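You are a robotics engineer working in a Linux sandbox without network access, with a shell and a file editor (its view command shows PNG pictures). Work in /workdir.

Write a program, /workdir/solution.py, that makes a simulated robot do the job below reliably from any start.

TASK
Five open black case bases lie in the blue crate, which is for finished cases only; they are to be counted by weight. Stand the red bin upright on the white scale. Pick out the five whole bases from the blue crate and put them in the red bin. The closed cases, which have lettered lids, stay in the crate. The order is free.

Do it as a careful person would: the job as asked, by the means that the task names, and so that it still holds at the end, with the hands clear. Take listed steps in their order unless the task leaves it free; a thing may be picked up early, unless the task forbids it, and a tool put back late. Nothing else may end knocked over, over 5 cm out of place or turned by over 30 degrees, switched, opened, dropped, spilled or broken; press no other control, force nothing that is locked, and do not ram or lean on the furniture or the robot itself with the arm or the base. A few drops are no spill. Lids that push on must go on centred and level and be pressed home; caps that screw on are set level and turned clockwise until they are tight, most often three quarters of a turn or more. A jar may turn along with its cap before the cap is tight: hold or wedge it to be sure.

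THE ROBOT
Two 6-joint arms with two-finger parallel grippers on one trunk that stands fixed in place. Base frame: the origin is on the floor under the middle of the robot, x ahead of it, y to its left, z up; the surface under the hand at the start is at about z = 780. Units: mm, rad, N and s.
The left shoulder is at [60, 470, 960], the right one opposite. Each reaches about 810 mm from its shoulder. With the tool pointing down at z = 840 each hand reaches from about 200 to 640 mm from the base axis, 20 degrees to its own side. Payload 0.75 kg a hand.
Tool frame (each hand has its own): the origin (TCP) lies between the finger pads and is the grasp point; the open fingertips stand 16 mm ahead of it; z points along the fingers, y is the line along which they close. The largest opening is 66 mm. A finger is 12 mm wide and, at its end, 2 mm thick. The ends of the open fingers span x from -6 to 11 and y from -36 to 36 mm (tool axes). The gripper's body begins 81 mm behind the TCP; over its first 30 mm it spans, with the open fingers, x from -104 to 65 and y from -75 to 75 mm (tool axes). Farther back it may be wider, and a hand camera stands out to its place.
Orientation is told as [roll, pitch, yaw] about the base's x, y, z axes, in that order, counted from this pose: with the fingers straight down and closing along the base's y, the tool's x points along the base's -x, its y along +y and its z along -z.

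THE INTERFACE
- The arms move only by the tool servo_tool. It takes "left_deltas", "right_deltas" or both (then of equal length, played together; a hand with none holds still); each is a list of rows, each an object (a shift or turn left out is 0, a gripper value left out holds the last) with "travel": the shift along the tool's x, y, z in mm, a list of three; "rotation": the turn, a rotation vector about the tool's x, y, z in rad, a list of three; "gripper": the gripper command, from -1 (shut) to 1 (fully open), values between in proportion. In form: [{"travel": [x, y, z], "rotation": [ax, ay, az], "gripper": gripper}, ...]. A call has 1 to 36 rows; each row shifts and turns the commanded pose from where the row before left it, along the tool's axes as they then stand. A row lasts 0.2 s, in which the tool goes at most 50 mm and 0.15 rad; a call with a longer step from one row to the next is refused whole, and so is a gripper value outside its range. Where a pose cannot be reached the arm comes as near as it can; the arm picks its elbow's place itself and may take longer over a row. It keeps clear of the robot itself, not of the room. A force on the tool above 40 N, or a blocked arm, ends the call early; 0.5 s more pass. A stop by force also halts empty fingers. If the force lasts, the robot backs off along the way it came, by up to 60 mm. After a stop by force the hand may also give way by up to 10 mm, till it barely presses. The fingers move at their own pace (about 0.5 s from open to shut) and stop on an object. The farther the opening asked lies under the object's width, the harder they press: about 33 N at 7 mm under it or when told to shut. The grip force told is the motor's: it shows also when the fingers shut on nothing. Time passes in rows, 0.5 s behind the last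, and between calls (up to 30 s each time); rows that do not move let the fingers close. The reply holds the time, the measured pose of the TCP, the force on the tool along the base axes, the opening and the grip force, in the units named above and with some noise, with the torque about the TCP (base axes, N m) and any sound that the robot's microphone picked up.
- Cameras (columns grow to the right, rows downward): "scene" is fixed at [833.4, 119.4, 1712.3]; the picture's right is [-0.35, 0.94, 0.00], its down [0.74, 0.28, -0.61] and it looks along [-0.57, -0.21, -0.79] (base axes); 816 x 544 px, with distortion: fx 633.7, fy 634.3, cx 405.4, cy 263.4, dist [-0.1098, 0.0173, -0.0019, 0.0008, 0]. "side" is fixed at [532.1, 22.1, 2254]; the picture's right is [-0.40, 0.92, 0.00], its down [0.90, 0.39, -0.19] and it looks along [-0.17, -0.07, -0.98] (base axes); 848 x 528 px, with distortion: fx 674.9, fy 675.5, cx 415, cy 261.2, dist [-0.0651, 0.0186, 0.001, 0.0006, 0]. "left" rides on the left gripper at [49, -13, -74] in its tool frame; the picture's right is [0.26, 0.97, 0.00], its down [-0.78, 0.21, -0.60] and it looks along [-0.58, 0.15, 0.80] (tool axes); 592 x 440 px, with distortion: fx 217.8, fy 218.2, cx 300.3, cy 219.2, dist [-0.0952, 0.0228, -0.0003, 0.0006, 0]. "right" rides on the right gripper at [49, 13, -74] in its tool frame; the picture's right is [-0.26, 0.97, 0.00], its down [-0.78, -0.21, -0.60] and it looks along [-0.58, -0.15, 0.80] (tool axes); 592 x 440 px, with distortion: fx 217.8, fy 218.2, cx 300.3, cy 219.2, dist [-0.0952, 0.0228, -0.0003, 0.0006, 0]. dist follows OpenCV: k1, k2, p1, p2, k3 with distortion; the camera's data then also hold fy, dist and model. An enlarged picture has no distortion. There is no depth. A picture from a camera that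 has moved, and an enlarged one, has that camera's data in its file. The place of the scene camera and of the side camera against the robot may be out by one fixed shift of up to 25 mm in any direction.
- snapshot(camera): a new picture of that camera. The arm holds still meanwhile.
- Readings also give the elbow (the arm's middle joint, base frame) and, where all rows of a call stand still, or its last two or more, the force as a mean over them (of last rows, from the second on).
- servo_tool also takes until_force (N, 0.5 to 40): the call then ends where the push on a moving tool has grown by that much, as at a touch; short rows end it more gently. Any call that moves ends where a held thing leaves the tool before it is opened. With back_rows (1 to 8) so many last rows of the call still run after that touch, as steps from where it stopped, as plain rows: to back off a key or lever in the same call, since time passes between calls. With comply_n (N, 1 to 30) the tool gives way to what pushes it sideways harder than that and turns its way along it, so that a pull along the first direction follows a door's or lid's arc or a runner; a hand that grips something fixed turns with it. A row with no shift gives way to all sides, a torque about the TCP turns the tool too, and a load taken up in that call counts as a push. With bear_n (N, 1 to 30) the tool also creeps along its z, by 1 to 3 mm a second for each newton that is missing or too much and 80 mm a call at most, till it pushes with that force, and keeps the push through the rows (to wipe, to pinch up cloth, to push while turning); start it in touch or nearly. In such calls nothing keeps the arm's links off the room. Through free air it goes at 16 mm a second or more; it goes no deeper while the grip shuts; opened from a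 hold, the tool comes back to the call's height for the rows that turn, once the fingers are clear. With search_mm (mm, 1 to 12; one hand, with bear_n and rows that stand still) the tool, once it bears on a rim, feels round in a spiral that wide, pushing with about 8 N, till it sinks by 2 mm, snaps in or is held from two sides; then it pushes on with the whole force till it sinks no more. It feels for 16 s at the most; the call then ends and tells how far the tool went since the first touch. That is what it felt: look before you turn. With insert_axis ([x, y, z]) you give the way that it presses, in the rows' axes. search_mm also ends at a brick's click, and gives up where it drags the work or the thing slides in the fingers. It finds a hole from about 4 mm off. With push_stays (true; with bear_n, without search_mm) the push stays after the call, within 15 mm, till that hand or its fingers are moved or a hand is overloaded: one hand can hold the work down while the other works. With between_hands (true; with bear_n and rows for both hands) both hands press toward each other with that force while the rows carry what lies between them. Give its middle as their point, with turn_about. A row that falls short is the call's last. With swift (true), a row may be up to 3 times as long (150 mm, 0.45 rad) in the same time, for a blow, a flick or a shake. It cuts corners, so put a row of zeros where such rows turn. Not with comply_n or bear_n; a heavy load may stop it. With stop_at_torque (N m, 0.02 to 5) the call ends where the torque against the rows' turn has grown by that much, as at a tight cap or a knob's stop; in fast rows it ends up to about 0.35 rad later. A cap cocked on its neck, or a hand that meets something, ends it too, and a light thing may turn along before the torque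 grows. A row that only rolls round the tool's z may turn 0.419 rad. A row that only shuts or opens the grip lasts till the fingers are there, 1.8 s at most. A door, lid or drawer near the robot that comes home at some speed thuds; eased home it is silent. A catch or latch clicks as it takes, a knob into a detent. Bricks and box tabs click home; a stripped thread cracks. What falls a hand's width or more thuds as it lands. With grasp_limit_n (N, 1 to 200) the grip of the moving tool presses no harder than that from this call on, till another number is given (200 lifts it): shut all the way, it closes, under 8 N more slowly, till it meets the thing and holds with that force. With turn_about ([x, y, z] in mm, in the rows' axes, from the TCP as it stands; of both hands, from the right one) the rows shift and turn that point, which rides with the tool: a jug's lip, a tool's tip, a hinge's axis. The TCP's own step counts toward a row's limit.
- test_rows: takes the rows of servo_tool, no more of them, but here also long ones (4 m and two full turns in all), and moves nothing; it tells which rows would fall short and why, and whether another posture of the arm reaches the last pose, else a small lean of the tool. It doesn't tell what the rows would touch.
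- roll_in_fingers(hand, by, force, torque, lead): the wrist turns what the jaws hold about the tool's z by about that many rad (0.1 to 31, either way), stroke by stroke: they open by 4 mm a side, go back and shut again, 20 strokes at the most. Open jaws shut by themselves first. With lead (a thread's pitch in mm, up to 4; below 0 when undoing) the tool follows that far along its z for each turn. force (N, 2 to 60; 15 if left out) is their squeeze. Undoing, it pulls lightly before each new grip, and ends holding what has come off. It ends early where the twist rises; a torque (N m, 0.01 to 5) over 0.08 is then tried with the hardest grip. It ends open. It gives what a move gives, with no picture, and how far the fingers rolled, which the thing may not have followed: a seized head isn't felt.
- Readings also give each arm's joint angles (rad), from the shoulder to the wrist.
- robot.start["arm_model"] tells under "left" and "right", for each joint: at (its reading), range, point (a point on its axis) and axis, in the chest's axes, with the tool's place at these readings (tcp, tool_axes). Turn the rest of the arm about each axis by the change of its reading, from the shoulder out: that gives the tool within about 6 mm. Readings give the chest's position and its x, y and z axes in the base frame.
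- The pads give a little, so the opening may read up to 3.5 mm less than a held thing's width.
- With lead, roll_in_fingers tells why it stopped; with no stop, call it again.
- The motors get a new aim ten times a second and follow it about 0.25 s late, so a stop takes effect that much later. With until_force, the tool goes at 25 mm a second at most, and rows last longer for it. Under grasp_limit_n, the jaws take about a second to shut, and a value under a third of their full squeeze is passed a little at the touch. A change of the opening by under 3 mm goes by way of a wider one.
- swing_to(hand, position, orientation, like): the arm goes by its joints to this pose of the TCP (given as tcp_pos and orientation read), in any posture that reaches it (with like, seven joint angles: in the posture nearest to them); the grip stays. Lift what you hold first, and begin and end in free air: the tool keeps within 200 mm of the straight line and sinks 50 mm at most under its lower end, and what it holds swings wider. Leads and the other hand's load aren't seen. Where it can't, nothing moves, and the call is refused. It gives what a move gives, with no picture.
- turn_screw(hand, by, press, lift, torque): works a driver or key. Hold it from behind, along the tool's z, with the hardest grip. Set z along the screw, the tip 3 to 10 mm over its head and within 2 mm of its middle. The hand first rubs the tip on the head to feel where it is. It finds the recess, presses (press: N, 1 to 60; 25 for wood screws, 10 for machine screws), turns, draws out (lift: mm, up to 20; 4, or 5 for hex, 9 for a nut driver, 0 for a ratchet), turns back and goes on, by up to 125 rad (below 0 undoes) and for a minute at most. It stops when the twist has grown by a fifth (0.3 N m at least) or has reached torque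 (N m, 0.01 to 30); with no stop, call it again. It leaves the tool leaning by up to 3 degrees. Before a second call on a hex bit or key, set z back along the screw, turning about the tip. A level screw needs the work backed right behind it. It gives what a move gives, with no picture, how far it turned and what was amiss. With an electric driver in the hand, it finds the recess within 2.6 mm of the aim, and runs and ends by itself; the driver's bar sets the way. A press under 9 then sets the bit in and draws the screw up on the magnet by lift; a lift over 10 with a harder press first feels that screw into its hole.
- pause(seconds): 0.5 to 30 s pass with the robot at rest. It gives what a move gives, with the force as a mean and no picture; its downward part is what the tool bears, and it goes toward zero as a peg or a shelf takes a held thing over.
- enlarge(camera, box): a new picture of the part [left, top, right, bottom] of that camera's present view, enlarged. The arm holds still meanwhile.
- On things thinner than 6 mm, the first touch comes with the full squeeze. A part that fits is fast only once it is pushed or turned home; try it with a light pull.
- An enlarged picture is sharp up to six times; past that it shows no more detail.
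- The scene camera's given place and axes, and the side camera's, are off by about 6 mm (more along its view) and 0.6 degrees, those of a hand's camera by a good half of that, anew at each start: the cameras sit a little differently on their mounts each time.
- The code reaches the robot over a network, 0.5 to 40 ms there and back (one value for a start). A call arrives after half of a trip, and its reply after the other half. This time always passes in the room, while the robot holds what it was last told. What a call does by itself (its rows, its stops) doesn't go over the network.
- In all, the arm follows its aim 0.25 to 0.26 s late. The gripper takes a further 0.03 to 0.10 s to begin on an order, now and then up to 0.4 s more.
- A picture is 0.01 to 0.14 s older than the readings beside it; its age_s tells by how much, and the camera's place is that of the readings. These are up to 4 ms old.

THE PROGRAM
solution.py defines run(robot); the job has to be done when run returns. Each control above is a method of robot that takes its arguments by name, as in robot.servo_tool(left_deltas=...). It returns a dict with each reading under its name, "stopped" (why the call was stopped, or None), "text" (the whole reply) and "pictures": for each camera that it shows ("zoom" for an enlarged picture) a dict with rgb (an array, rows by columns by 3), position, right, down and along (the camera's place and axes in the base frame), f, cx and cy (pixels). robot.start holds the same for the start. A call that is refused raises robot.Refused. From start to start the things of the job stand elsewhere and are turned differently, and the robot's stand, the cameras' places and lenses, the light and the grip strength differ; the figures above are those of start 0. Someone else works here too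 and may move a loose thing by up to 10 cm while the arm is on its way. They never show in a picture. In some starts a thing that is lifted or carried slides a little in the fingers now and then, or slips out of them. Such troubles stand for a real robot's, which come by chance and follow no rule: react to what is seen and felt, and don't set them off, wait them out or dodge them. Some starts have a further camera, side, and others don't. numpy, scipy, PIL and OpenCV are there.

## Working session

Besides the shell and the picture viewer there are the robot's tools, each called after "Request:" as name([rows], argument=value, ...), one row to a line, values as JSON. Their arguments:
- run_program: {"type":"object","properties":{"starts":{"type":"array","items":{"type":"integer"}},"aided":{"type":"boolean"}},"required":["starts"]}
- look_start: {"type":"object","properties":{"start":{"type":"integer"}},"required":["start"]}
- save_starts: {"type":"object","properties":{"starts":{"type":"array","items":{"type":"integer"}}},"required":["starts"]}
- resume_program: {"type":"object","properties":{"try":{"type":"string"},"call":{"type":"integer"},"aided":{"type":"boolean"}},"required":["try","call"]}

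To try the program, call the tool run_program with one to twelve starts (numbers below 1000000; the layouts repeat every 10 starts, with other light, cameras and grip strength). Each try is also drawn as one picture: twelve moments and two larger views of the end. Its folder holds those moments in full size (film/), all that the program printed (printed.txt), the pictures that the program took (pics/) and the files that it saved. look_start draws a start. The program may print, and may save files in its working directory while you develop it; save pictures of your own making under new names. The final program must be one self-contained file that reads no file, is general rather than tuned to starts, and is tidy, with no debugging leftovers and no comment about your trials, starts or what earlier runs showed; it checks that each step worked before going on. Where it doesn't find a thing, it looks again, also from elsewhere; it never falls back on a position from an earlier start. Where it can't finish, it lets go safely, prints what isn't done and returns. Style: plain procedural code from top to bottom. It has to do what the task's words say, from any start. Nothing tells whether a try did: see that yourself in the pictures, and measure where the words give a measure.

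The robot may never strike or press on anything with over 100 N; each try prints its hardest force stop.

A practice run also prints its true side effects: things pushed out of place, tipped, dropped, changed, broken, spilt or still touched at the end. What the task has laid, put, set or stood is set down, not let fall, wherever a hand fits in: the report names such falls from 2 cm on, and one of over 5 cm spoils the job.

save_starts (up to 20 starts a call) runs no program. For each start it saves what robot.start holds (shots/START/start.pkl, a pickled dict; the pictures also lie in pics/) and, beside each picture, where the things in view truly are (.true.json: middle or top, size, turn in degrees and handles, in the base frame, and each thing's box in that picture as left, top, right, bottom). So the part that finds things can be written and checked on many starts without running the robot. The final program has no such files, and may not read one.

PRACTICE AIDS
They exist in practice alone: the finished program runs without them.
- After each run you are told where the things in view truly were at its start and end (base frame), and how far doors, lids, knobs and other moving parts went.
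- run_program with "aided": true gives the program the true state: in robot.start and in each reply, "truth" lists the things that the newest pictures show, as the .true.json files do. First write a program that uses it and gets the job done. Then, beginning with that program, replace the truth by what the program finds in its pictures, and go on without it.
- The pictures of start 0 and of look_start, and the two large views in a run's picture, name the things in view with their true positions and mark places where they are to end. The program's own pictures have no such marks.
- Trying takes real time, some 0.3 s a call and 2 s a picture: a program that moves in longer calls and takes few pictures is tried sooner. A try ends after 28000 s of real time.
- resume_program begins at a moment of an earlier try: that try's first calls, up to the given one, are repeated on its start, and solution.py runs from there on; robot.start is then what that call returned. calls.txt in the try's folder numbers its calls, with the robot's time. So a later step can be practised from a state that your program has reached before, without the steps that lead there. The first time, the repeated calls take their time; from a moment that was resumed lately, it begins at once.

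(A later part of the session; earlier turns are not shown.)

View /workdir/v/ends.png

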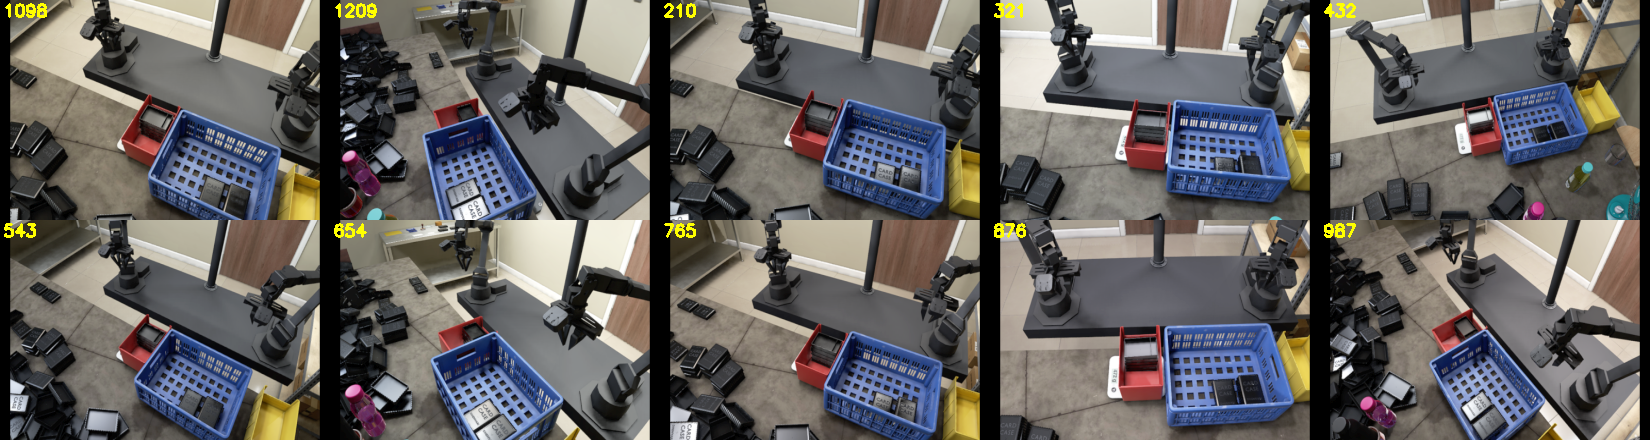

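View /workdir/v/seq.png

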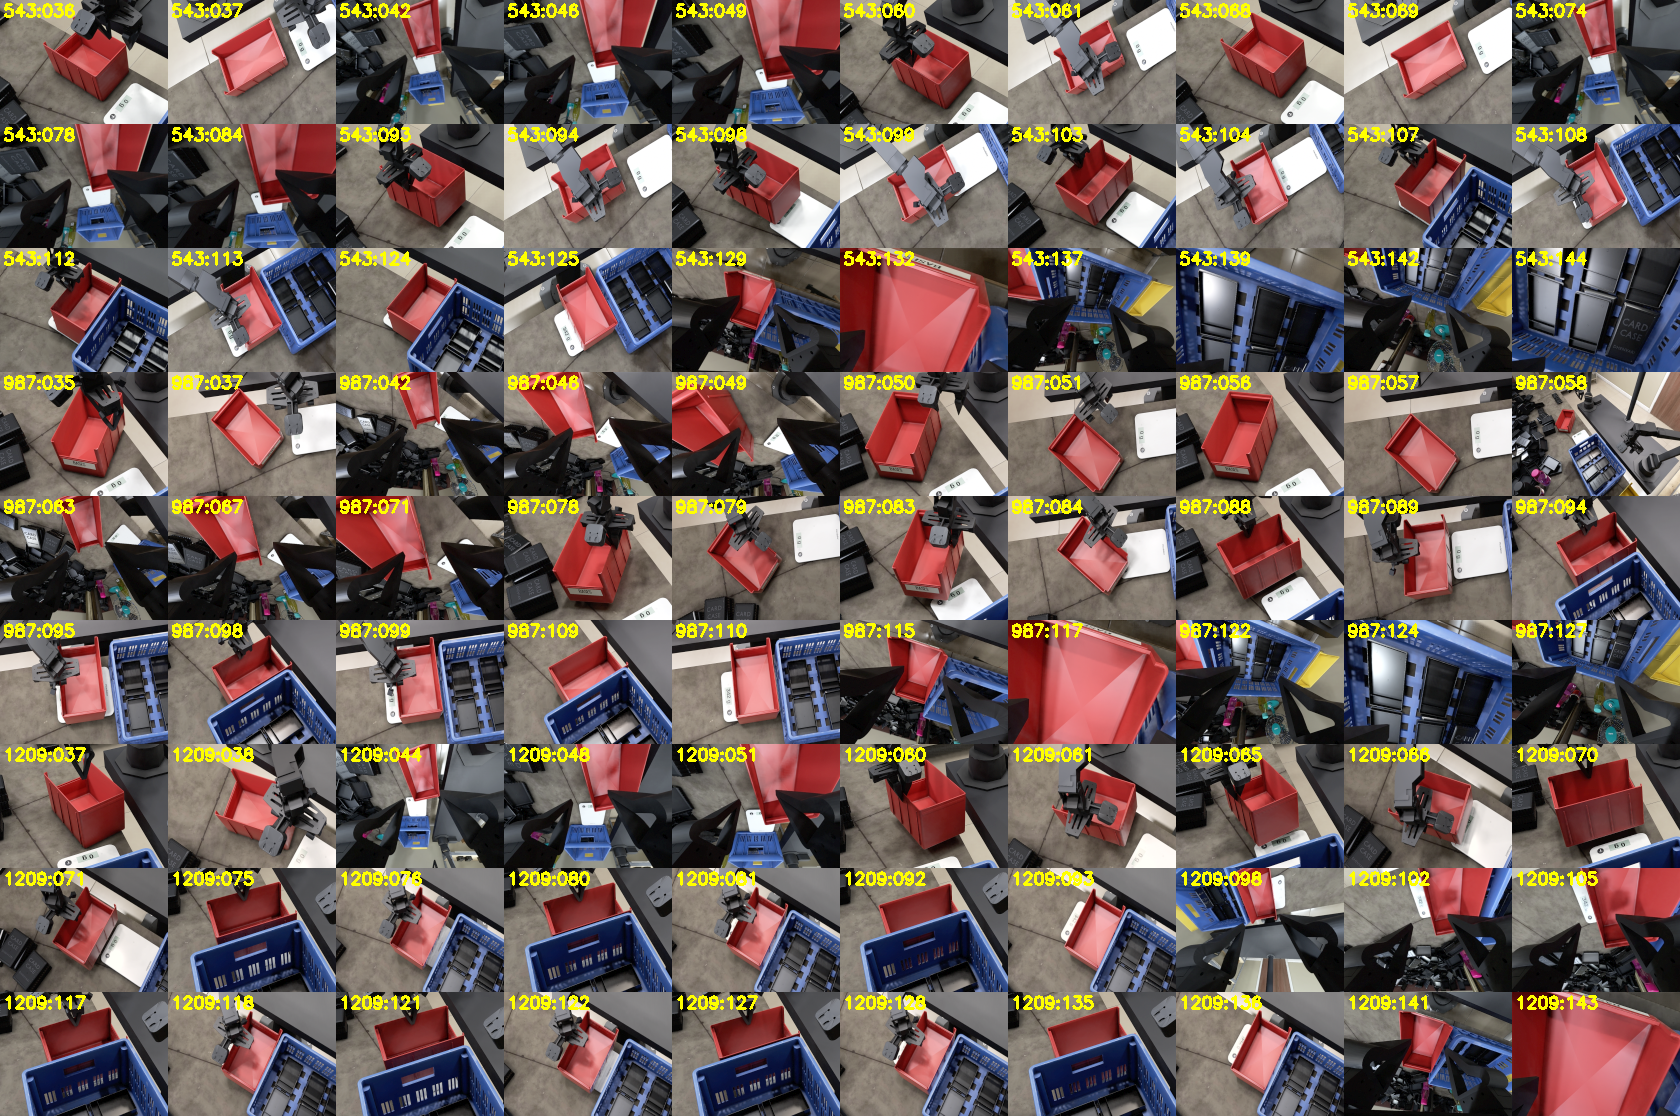

